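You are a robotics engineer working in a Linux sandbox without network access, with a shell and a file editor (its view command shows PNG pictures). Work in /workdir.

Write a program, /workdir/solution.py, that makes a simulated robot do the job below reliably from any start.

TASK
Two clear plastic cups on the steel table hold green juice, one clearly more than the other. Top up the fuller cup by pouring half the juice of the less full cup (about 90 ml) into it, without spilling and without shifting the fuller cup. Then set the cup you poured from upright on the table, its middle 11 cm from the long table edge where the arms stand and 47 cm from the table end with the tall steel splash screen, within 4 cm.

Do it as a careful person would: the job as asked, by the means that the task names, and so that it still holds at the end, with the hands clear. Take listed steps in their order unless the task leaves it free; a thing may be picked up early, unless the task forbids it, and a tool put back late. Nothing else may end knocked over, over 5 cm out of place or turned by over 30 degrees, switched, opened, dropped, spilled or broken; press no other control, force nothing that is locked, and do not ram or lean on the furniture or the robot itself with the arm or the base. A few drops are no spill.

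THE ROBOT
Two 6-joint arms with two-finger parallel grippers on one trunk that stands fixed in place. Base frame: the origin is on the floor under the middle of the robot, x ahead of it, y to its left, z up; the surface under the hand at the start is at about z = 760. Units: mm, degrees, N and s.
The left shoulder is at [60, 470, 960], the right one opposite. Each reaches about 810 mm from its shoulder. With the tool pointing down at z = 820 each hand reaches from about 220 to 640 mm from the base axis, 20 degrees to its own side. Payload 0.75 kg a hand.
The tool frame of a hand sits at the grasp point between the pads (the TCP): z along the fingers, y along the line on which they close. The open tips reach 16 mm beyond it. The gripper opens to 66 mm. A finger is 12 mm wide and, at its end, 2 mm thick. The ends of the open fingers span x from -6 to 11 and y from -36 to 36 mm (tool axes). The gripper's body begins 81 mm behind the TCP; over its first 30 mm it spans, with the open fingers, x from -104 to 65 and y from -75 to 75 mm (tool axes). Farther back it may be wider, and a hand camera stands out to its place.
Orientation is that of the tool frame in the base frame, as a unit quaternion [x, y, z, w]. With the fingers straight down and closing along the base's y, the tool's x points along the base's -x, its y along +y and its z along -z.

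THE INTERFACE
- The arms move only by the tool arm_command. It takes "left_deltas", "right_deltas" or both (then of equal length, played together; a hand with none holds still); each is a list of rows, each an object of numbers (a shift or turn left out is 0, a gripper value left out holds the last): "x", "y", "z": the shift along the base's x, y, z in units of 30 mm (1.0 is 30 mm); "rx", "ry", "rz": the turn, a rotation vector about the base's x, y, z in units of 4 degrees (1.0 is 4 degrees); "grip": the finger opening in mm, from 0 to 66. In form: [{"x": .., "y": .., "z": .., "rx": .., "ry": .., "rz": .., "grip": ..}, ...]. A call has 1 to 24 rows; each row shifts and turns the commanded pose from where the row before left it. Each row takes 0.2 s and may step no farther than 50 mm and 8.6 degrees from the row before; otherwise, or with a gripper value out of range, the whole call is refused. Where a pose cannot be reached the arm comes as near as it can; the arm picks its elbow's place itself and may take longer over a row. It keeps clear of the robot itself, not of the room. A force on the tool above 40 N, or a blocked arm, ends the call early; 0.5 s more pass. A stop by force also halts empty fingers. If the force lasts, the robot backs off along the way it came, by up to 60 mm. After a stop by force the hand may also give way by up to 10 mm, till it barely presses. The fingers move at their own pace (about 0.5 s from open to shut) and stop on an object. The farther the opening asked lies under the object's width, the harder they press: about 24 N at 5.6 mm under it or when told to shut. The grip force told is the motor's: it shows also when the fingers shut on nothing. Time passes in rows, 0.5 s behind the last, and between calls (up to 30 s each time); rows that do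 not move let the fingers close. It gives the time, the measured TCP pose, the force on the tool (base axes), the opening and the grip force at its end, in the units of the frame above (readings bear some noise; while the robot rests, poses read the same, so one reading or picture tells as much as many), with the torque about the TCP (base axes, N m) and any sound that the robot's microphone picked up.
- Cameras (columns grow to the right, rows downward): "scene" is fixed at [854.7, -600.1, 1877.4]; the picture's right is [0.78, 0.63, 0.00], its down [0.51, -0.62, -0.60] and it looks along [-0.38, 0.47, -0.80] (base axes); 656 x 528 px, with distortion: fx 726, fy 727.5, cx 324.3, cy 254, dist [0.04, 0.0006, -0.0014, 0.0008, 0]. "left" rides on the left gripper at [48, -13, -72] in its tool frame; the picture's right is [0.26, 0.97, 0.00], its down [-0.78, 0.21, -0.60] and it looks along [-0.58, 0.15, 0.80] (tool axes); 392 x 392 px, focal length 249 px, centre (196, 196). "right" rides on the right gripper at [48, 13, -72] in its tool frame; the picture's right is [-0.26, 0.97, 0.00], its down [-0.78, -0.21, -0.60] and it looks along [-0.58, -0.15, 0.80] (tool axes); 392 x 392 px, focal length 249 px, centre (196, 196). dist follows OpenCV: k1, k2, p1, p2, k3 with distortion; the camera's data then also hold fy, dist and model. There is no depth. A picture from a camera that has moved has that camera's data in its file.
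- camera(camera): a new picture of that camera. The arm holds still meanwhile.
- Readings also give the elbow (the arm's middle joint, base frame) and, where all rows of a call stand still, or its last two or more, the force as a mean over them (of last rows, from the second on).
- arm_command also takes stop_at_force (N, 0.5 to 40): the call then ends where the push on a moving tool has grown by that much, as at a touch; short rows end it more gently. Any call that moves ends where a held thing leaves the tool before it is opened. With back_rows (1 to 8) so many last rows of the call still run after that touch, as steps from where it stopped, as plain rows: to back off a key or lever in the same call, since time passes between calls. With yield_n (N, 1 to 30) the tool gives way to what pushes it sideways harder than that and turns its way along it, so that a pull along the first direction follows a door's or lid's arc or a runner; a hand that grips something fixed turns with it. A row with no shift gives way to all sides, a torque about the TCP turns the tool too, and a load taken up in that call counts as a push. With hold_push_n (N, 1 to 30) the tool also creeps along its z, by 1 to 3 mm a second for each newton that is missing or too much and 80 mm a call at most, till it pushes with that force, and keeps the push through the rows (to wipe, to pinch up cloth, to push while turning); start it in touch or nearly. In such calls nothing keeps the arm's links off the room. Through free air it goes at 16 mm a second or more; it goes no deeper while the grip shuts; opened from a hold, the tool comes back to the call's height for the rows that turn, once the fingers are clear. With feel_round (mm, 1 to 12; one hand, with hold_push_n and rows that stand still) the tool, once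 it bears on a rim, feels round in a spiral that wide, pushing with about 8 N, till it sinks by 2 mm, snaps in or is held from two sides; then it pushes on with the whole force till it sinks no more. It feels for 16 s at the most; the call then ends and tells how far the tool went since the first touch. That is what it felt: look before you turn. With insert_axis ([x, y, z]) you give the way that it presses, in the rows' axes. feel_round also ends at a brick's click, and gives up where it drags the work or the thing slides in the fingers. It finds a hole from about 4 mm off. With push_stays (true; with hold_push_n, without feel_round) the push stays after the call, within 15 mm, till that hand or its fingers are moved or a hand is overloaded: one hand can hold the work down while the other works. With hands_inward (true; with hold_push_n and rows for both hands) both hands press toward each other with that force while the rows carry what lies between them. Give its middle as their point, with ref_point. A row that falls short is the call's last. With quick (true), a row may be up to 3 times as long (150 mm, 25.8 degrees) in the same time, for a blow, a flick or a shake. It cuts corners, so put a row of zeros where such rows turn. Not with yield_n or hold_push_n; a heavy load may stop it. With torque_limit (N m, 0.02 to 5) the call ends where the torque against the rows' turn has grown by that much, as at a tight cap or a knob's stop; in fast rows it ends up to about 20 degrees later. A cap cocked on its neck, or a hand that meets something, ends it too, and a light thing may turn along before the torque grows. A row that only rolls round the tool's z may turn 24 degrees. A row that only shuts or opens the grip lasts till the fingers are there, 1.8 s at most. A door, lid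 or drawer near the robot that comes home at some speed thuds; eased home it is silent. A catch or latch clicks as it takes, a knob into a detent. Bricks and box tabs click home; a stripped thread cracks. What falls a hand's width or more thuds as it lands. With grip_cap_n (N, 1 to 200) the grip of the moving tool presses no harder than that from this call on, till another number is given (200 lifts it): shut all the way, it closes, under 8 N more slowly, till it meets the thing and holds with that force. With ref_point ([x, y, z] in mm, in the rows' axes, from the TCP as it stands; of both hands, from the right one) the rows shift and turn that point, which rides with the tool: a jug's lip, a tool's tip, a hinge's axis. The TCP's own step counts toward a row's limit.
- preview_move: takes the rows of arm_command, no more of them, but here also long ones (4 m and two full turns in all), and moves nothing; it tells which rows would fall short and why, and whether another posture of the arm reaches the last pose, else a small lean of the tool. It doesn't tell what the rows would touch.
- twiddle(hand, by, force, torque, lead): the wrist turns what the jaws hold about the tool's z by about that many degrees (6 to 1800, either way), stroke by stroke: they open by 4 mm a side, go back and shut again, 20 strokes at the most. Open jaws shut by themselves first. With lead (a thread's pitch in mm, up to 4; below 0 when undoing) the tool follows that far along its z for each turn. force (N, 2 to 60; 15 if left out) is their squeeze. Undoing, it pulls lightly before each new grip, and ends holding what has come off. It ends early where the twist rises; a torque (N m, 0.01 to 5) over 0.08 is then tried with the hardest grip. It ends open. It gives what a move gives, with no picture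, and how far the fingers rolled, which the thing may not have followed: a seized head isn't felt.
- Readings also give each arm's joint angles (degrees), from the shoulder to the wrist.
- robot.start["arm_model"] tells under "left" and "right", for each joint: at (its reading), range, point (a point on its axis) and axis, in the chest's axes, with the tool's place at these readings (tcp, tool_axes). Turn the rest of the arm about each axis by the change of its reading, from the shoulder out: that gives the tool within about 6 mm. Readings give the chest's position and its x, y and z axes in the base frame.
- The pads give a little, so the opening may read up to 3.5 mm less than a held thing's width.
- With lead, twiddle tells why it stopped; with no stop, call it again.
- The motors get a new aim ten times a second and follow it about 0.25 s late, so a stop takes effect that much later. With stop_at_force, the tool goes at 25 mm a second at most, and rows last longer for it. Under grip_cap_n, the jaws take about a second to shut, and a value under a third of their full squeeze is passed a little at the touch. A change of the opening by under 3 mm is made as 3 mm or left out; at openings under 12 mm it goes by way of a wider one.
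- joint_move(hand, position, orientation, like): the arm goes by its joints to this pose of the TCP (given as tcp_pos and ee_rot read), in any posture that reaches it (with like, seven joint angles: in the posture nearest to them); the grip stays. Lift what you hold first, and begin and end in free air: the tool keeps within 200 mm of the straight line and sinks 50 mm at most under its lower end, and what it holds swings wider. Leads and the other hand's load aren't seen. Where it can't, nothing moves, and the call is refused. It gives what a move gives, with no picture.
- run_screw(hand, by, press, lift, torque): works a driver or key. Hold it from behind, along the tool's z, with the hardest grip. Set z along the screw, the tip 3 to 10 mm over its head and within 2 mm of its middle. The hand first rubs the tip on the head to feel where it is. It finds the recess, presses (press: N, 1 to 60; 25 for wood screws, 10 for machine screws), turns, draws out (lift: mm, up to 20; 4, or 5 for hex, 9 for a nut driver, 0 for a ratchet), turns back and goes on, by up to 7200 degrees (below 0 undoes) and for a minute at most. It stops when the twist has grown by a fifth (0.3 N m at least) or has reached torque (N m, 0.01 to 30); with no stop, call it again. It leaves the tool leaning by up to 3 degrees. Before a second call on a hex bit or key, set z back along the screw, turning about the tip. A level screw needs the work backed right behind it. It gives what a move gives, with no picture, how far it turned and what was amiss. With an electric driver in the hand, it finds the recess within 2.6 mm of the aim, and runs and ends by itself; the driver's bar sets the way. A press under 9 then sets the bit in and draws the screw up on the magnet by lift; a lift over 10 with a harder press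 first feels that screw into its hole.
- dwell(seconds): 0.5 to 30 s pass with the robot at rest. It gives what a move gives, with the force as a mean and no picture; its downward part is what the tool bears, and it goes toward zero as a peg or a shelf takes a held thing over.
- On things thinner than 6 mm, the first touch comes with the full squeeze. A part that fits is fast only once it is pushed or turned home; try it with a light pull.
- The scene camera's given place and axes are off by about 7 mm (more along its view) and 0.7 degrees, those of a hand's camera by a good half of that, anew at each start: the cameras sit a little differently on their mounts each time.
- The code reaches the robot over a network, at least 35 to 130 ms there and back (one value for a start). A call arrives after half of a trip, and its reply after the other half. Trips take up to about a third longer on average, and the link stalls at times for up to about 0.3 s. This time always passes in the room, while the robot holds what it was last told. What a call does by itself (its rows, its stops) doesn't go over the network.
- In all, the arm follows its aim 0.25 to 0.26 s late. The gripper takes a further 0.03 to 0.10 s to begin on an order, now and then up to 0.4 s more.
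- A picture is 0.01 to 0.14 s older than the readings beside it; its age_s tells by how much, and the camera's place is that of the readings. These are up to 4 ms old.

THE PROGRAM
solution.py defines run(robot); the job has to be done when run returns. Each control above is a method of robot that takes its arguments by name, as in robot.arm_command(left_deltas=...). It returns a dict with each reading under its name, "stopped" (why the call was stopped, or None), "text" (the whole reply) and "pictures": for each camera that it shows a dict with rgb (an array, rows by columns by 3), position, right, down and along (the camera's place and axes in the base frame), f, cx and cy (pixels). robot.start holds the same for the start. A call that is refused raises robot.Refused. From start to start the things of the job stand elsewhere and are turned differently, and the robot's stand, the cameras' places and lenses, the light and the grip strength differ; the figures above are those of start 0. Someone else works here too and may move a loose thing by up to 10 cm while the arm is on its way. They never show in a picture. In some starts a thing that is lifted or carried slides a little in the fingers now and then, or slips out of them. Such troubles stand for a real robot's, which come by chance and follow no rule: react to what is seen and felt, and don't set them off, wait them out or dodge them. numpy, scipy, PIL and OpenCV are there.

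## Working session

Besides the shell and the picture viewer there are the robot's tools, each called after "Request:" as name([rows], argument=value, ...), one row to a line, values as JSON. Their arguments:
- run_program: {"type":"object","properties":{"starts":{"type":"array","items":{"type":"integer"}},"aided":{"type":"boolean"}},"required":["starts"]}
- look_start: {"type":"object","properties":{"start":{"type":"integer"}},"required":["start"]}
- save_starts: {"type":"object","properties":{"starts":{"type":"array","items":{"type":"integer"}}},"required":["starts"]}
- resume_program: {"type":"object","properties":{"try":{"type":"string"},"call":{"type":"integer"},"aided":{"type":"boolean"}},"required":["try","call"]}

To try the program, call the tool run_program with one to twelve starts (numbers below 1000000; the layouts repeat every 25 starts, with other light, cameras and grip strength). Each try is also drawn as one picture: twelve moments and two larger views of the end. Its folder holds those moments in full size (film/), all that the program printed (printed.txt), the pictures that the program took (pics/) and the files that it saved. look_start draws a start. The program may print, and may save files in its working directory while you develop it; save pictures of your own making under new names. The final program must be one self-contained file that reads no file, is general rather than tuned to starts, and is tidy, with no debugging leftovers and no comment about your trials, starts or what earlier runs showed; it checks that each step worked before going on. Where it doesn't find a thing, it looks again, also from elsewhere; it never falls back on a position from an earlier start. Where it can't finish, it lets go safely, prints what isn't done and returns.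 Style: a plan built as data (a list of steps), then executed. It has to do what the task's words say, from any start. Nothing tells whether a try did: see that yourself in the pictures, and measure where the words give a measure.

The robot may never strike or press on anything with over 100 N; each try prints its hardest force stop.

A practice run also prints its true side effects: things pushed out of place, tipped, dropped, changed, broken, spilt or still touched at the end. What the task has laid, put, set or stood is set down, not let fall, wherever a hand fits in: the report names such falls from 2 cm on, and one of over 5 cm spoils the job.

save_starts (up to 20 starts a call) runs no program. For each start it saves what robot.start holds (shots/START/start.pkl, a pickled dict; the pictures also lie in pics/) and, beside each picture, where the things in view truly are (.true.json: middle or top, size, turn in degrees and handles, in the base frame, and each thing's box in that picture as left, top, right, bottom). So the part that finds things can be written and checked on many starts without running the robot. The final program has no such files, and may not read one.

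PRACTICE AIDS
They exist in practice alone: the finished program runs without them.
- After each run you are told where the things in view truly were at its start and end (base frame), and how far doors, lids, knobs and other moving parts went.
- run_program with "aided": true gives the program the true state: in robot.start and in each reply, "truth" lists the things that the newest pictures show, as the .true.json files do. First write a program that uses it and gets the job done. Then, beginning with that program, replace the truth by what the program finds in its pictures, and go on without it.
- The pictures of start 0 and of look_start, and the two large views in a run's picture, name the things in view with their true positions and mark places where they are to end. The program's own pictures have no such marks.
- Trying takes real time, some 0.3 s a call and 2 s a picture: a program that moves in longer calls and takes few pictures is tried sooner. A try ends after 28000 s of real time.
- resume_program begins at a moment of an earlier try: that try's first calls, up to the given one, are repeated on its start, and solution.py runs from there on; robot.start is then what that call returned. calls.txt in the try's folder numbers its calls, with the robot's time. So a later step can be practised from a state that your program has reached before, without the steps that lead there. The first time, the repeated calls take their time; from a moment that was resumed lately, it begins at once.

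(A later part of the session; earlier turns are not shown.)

View /workdir/pics/m0.png

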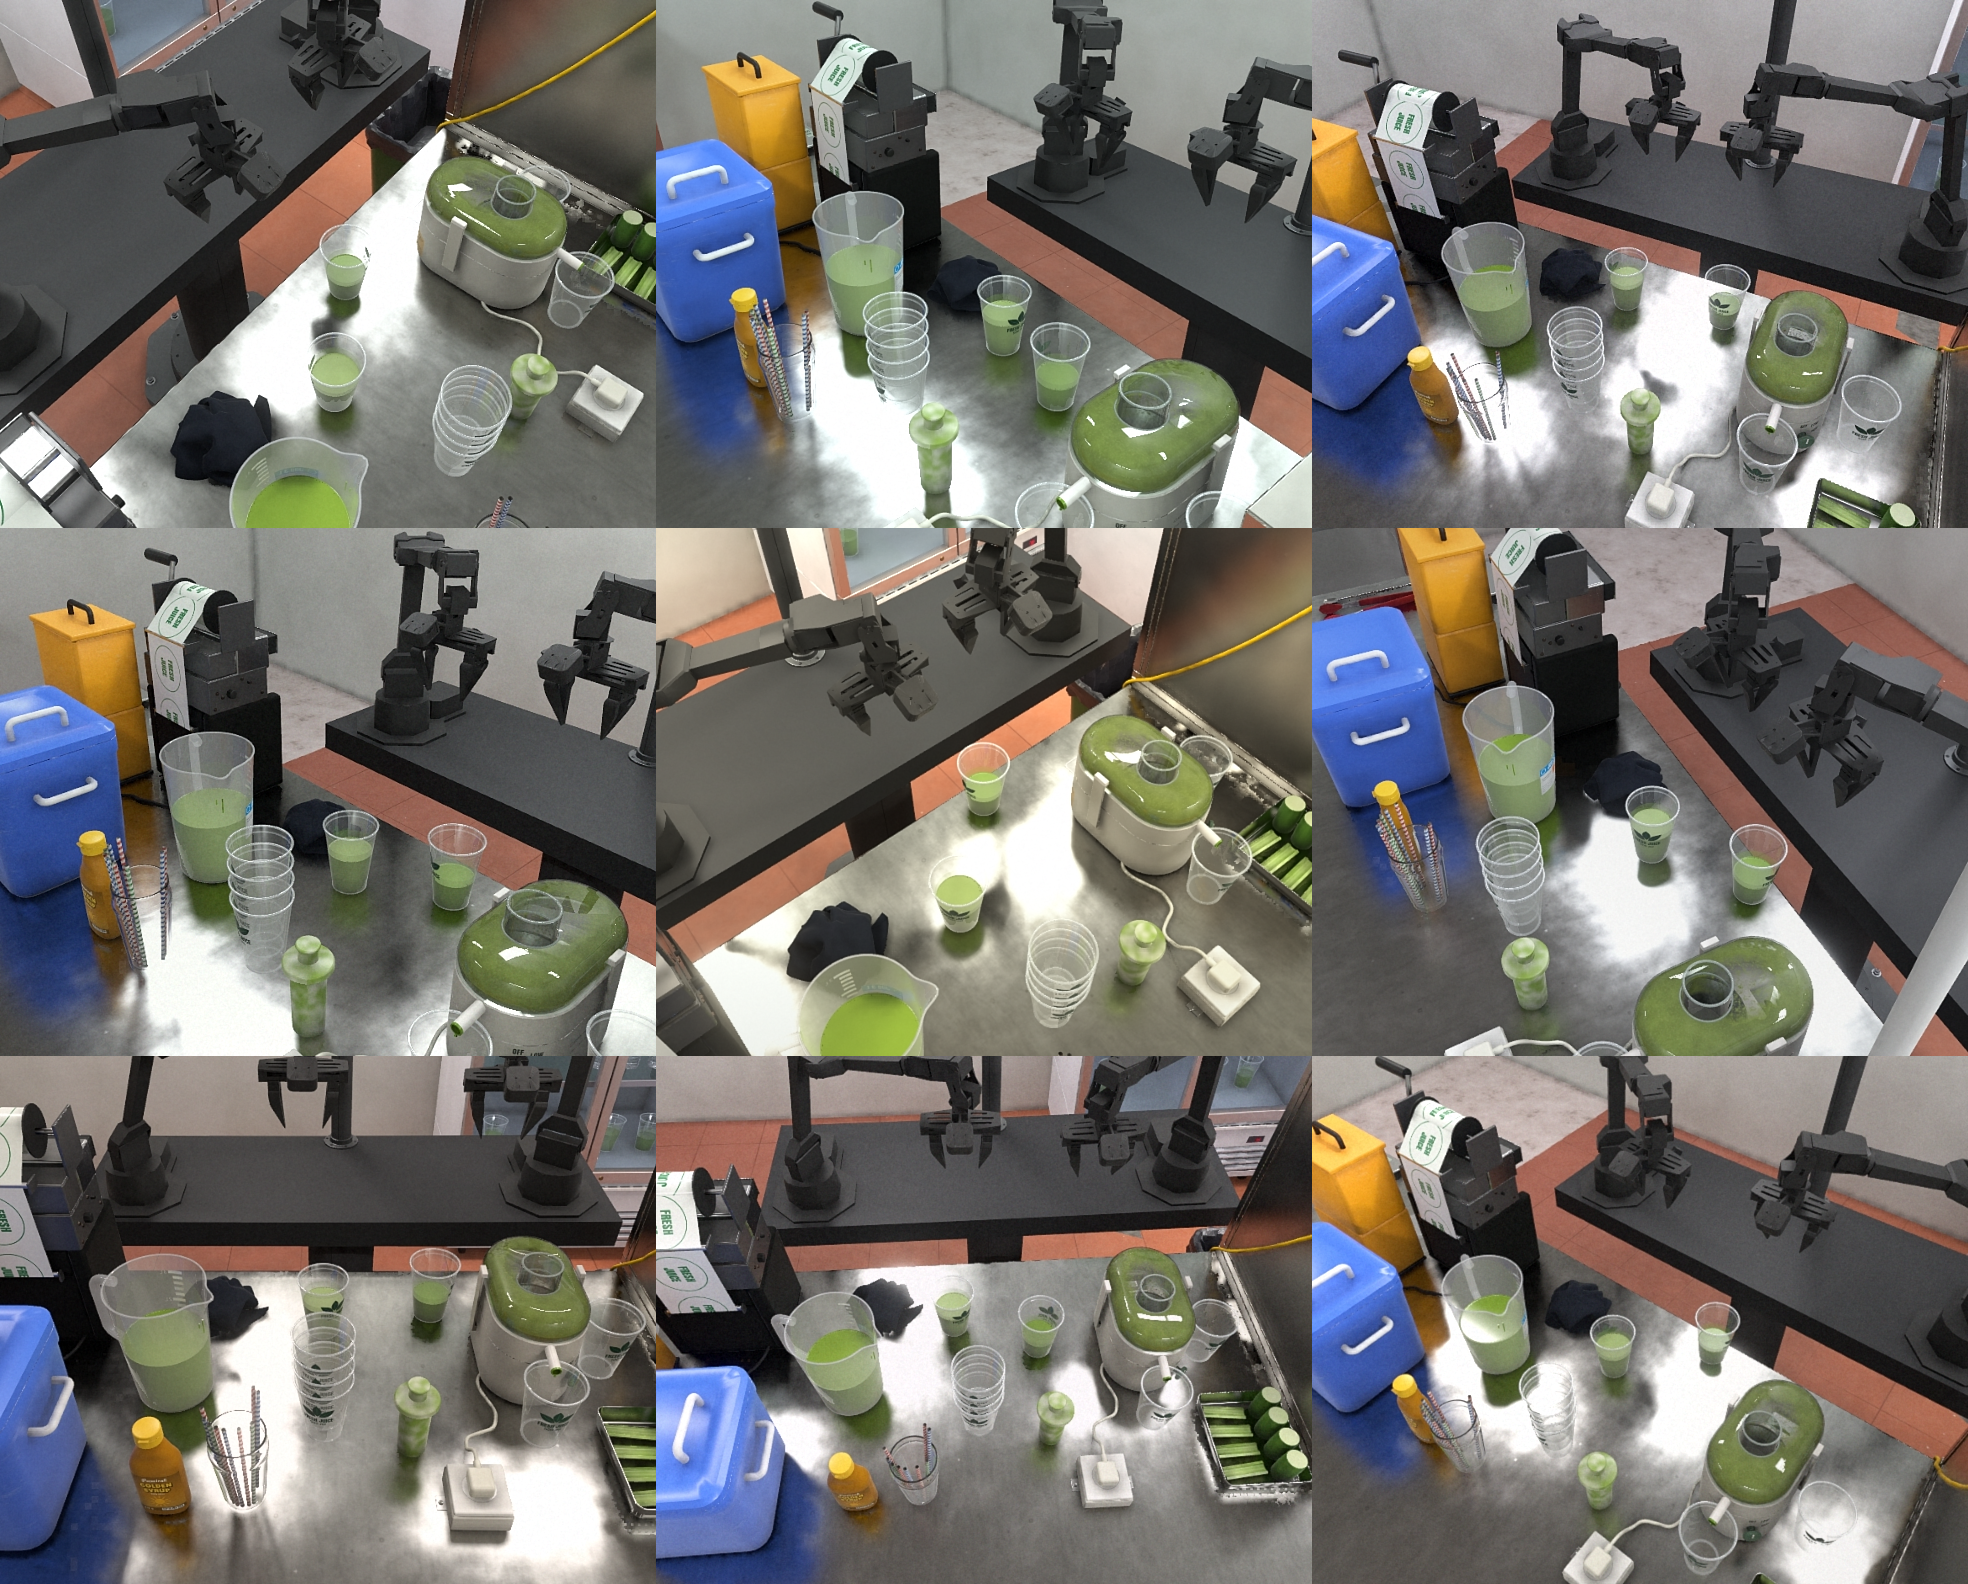

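View /workdir/pics/m1.png

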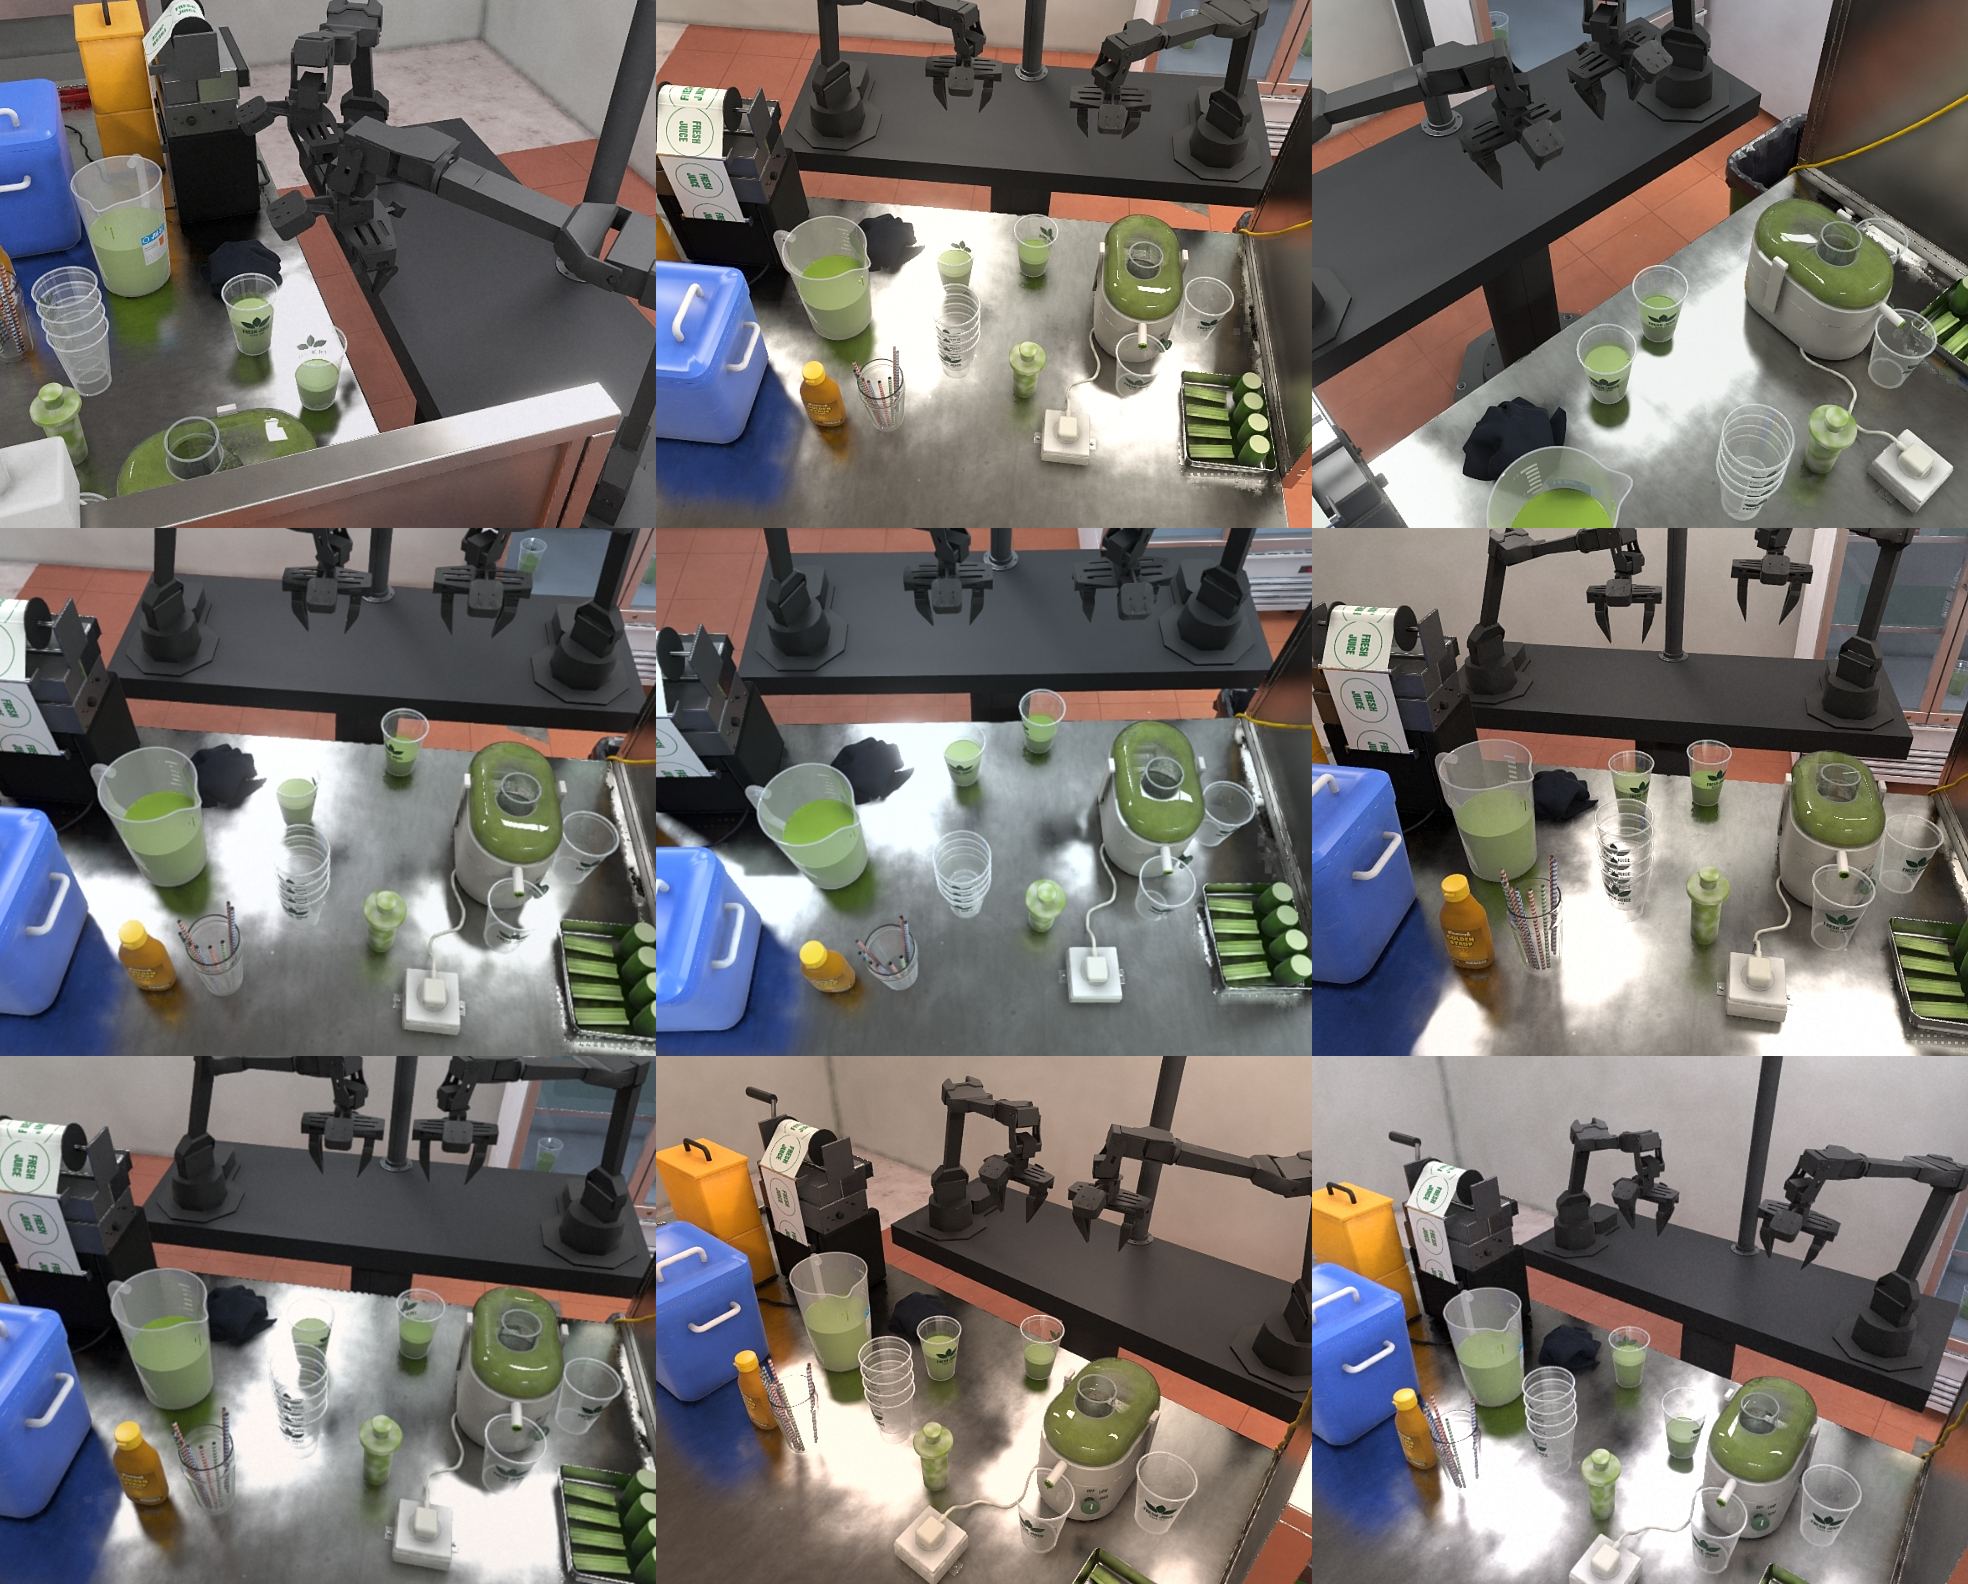

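View /workdir/pics/m2.png

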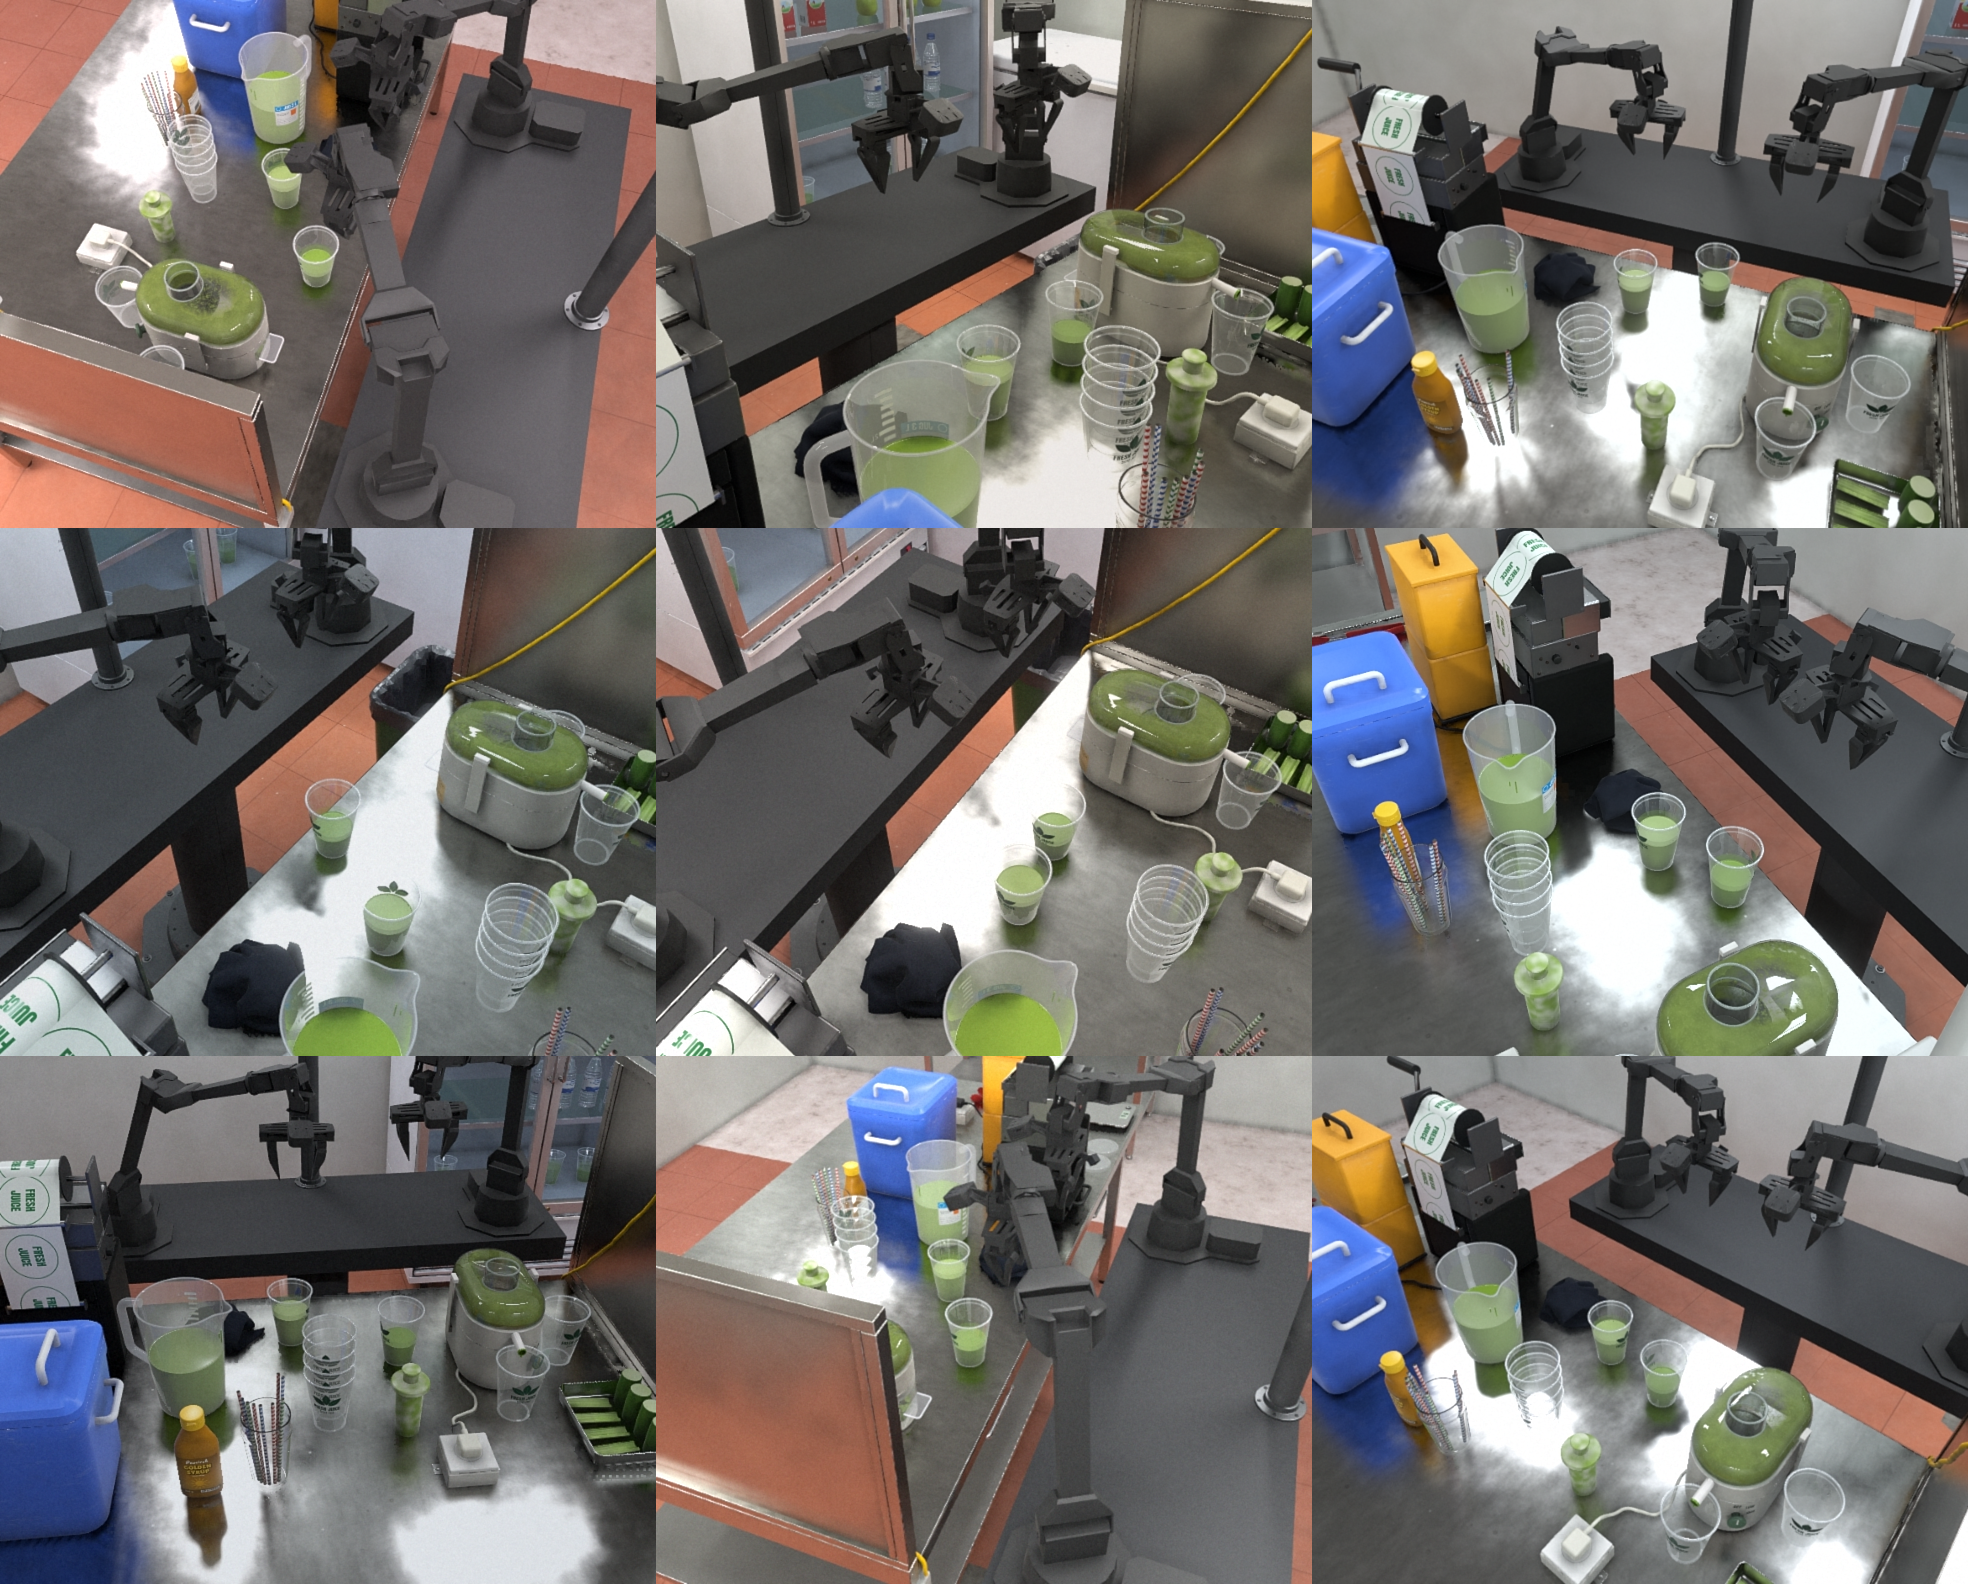

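```bash
cd /workdir; cat > util.py <<'E'
import pickle, json, numpy as np, cv2
from PIL import Image
def load(s): return pickle.load(open(f'/workdir/shots/{s}/start.pkl','rb'))
def truth(s):
    out=[]
    for c in ['scene','left','right']:
        for th in json.load(open(f'/workdir/shots/{s}/pics/000_{c}.true.json'))['things']:
            if not any(o['name']==th['name'] and o.get('centre')==th.get('centre') for o in out): out.append(th)
    return out
def layout(s):
    T=truth(s); tab=[t for t in T if t['name']=='steel table'][0]['top']
    cups=[np.array(t['centre'][:2]) for t in T if t['name']=='plastic cup']
    return cups[0],cups[1],np.array(tab[:2])
def proj(p,X):
    X=np.atleast_2d(X)-np.asarray(p['position'])
    x=X@np.asarray(p['right']);y=X@np.asarray(p['down']);z=X@np.asarray(p['along'])
    x=x/z;y=y/z
    if 'dist' in p:
        k1,k2,p1,p2,k3=p['dist'];r2=x*x+y*y;g=1+k1*r2+k2*r2*r2+k3*r2**3
        x,y=x*g+2*p1*x*y+p2*(r2+2*x*x),y*g+p1*(r2+2*y*y)+2*p2*x*y
    return np.stack([p['f']*x+p['cx'],p.get('fy',p['f'])*y+p['cy']],1)
def mosaic(ims,n,path):
    h=max(i.shape[0] for i in ims);w=max(i.shape[1] for i in ims)
    W=np.zeros((h*((len(ims)+n-1)//n),w*n,3),np.uint8)
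    for k,i in enumerate(ims): W[(k//n)*h:(k//n)*h+i.shape[0],(k%n)*w:(k%n)*w+i.shape[1]]=i
    Image.fromarray(W).save(path)
E
python3 - <<'E'
from util import *
ims=[]
for s in [1,3,5,23]:
    d=load(s);a,b,t=layout(s);p=d['pictures']['scene']
    for c in (a,b):
        u=proj(p,[*c,823])[0].astype(int)
        ims.append(cv2.resize(p['rgb'][u[1]-60:u[1]+60,u[0]-45:u[0]+45],None,fx=4,fy=4,interpolation=cv2.INTER_CUBIC))
mosaic(ims,4,'pics/z.png')
ims=[]
for s in [1,4,8,17]:
    d=load(s)
    ims+= [d['pictures']['right']['rgb'],d['pictures']['left']['rgb']]
mosaic(ims,4,'pics/h.png')
for s in range(25):
    a,b,t=layout(s); print(s,a-t,b-t,t,np.linalg.norm(a-b).round())
E
```

```text
0 [-211.   63.] [ -88. -122.] [610. -50.] 222.0
1 [-98.  40.] [-117. -119.] [610. -50.] 160.0
2 [-197.   90.] [-158. -130.] [560.   0.] 223.0
3 [-205.   12.] [-107. -137.] [610. -50.] 178.0
4 [-259.   83.] [ -95. -100.] [560.   0.] 246.0
5 [-260.   32.] [-144. -127.] [560.   0.] 197.0
6 [-169.  120.] [-120.  -90.] [560.  50.] 216.0
7 [-52.  54.] [-120. -129.] [560.   0.] 195.0
8 [-262.   38.] [ -96. -117.] [610.   0.] 227.0
9 [-232.   49.] [-156. -101.] [560.  50.] 168.0
10 [-152.   51.] [ -83. -117.] [560.   0.] 182.0
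11 [-195.   32.] [-159. -115.] [660.   0.] 151.0
12 [-250.   79.] [ -93. -124.] [560.   0.] 257.0
13 [-250.   74.] [-167.  -92.] [560.   0.] 186.0
14 [-228.   36.] [-162. -122.] [610. 100.] 171.0
15 [-153.  100.] [ -89. -108.] [560.   0.] 218.0
16 [-206.   42.] [ -66. -130.] [560.   0.] 222.0
17 [-55. 105.] [-171. -107.] [610. 100.] 242.0
18 [-207.   48.] [ -67. -133.] [560.   0.] 229.0
19 [-80. 100.] [-91. -99.] [560.   0.] 199.0
20 [-244.   58.] [-157. -102.] [560.  50.] 182.0
21 [-250.    4.] [ -63. -106.] [660. -50.] 217.0
22 [-111.   29.] [ -95. -111.] [560.  50.] 141.0
23 [-222.   -7.] [-154. -142.] [610.  50.] 151.0
24 [-53.  77.] [-143. -143.] [560.  50.] 238.0
```

View /workdir/pics/z.png

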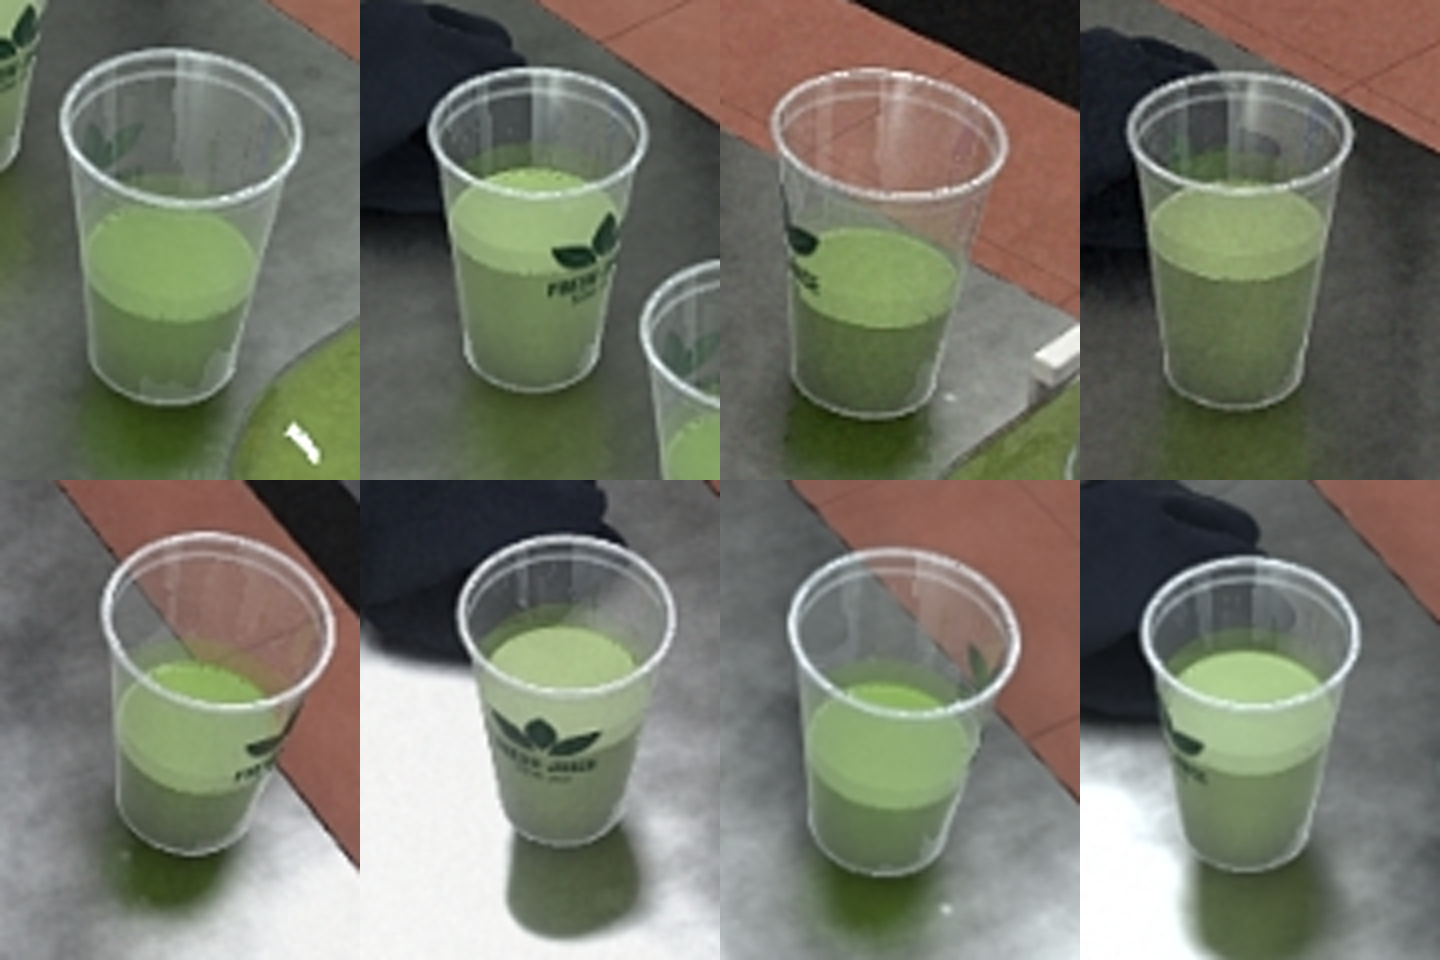

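View /workdir/pics/h.png

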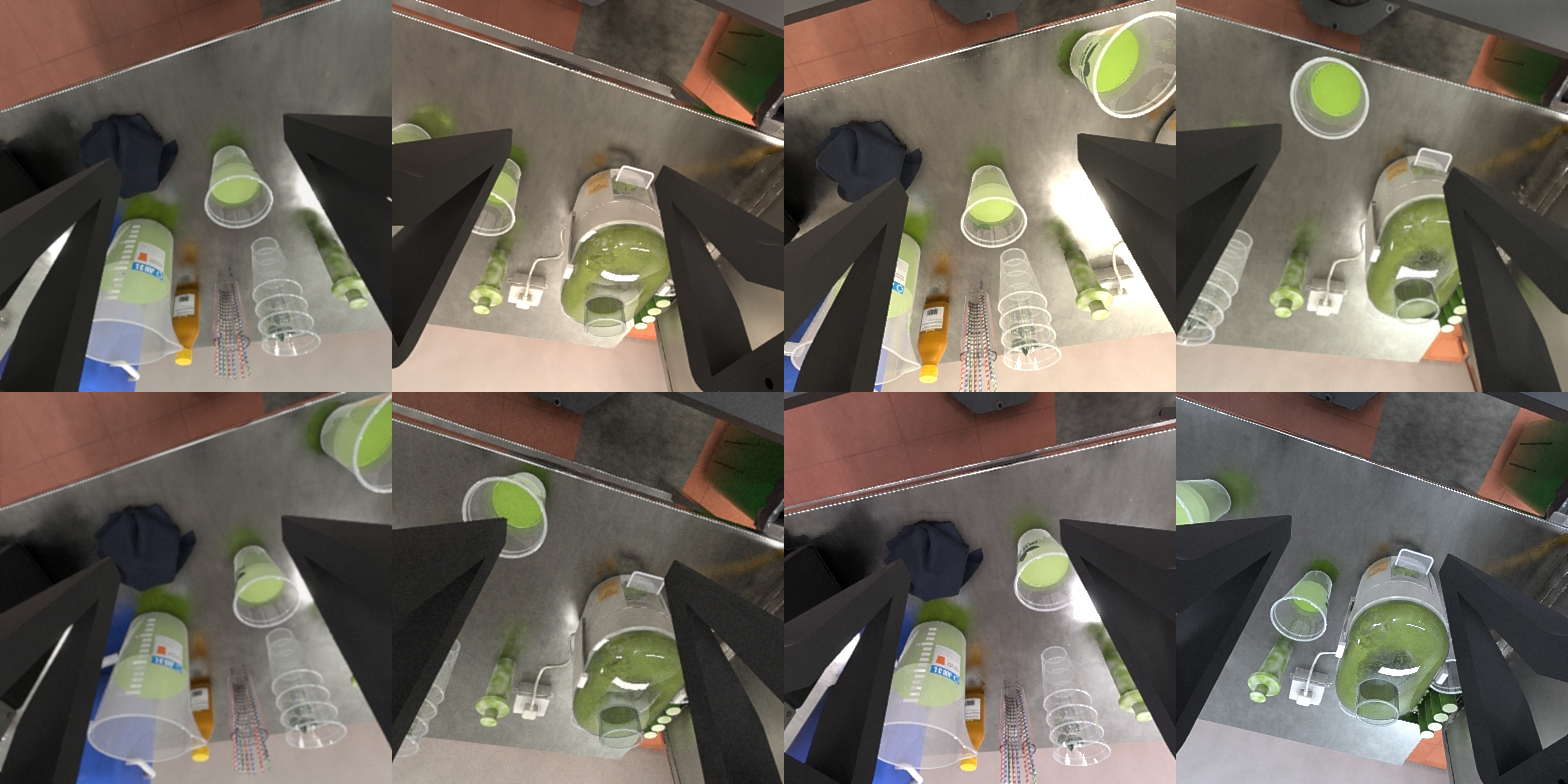

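```bash
cd /workdir; python3 - <<'E'
from util import *
# top-down rectified mosaics at several heights in table coordinates
def rect(s,z,x0=-500,x1=400,y0=-750,y1=650,k=0.7):
    d=load(s);a,b,t=layout(s);p=d['pictures']['scene']
    xs=np.arange(x0,x1,1/k);ys=np.arange(y0,y1,1/k)
    X,Y=np.meshgrid(xs,ys,indexing='ij')
    P=np.stack([X+t[0],Y+t[1],np.full_like(X,z)],-1).reshape(-1,3)
    u=proj(p,P).reshape(*X.shape,2).astype(np.float32)
    return cv2.remap(p['rgb'],u[...,0],u[...,1],cv2.INTER_LINEAR),u
acc=[]
for s in range(35):
    im,u=rect(s,760); m=(u[...,0]>0)&(u[...,0]<655)&(u[...,1]>0)&(u[...,1]<527)
    f=im.astype(float);f[~m]=np.nan;acc.append(f)
med=np.nan_to_num(np.nanmedian(acc,0)).astype(np.uint8).copy()
k=.7
for x in range(-500,400,100):
    cv2.line(med,(0,int((x+500)*k)),(15,int((x+500)*k)),(255,255,0));cv2.putText(med,str(x),(16,int((x+500)*k)+4),0,.4,(255,255,0))
for y in range(-700,650,100):
    cv2.line(med,(int((y+750)*k),0),(int((y+750)*k),15),(255,255,0));cv2.putText(med,str(y),(int((y+750)*k)-10,26),0,.4,(255,255,0))
cv2.circle(med,(int((70+750)*k),int(300*k)),28,(0,255,0))
cv2.line(med,(0,int(190*k)),(2000,int(190*k)),(255,0,255));cv2.line(med,(int(1290*k),0),(int(1290*k),1000),(255,0,255))
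Image.fromarray(med).resize((1470,945)).save('pics/top.png')
E
```

```text
(no output)
```

View /workdir/pics/top.png

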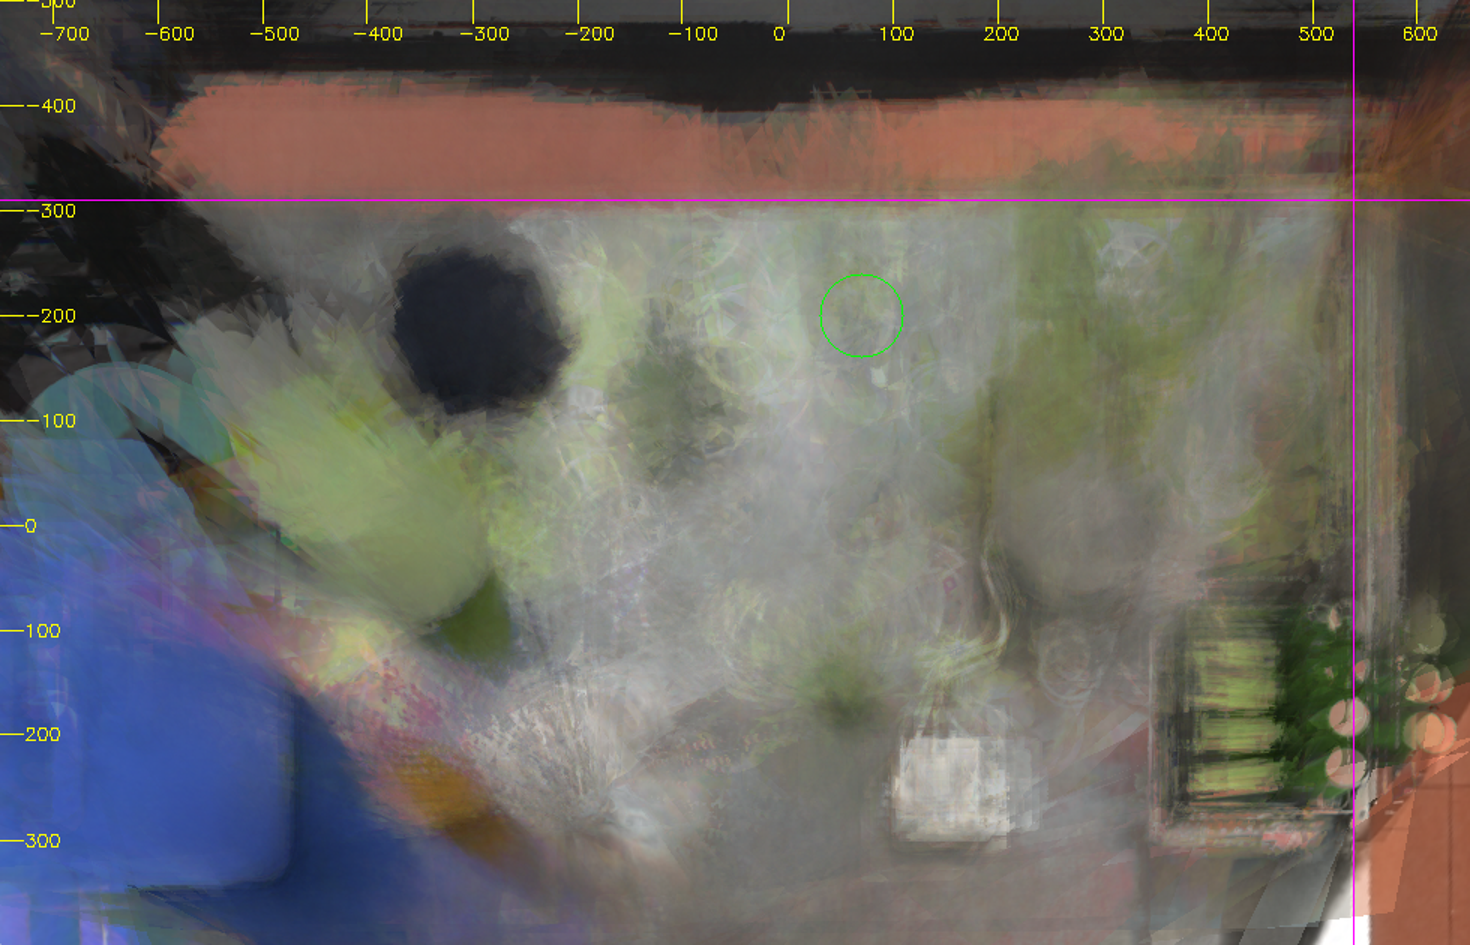

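```bash
cd /workdir; cat >> util.py <<'E'
def ray(p,u):
    K=np.array([[p['f'],0,p['cx']],[0,p.get('fy',p['f']),p['cy']],[0,0,1]])
    n=cv2.undistortPoints(np.array(u,float).reshape(-1,1,2),K,np.array(p.get('dist',np.zeros(5)),float)).reshape(-1,2)
    v=n[:,:1]*np.asarray(p['right'])+n[:,1:]*np.asarray(p['down'])+np.asarray(p['along'])
    return v/np.linalg.norm(v,axis=1,keepdims=True)
E
python3 - <<'E'
from util import *
def tri(obs,rel=True):
    A=np.zeros((3,3));b=np.zeros(3)
    for s,u in obs.items():
        p=load(s)['pictures']['scene'];t=layout(s)[2]*rel
        v=ray(p,u)[0];o=p['position']-[*t,0];M=np.eye(3)-np.outer(v,v);A+=M;b+=M@o
    return np.linalg.solve(A,b).round()
print('jug',tri({1:(203,213),3:(207,223),6:(155,222),7:(170,265),5:(195,180),18:(275,50)}))
print('pusher',tri({1:(281,410),3:(308,419),6:(418,327),0:(539,369)}))
print('stack',tri({1:(240,313),3:(260,315),6:(324,283),0:(476,396)}))
print('straws',tri({1:(130,338),3:(140,350),6:(238,372)}))
print('sealer plate',tri({1:(256,62),3:(258,78),5:(280,22)}))
print('sealer body front low corner',tri({1:(285,150),3:(283,165),5:(305,95)}))
print('platform corner R',tri({1:(331,177),3:(326,190),5:(338,122),2:(201,180),8:(245,155)},False))
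print('platform corner L',tri({0:(430,48),4:(481,69),6:(620,150),7:(583,138)},False))
print('screen top near',tri({9:(600,383),18:(263,395),25:(230,252)}))
print('bracket',tri({1:(398,95),3:(421,92)},False), load(1)['right_tcp_pos'],load(3)['right_tcp_pos'])
E
```

```text
jug [  27. -352. 1001.]
pusher [163.  52. 908.]
stack [130. -86. 978.]
straws [ 257. -202.  923.]
sealer plate [-249. -572. 1142.]
sealer body front low corner [-321. -595.  929.]
platform corner R [ 198. -574.  851.]
platform corner L [192. 572. 904.]
screen top near [-315.  537. 1296.]
bracket [ 430. -140. 1231.] [308.8, -173.5, 1091.9] [316.4, -159.0, 1091.6]
```

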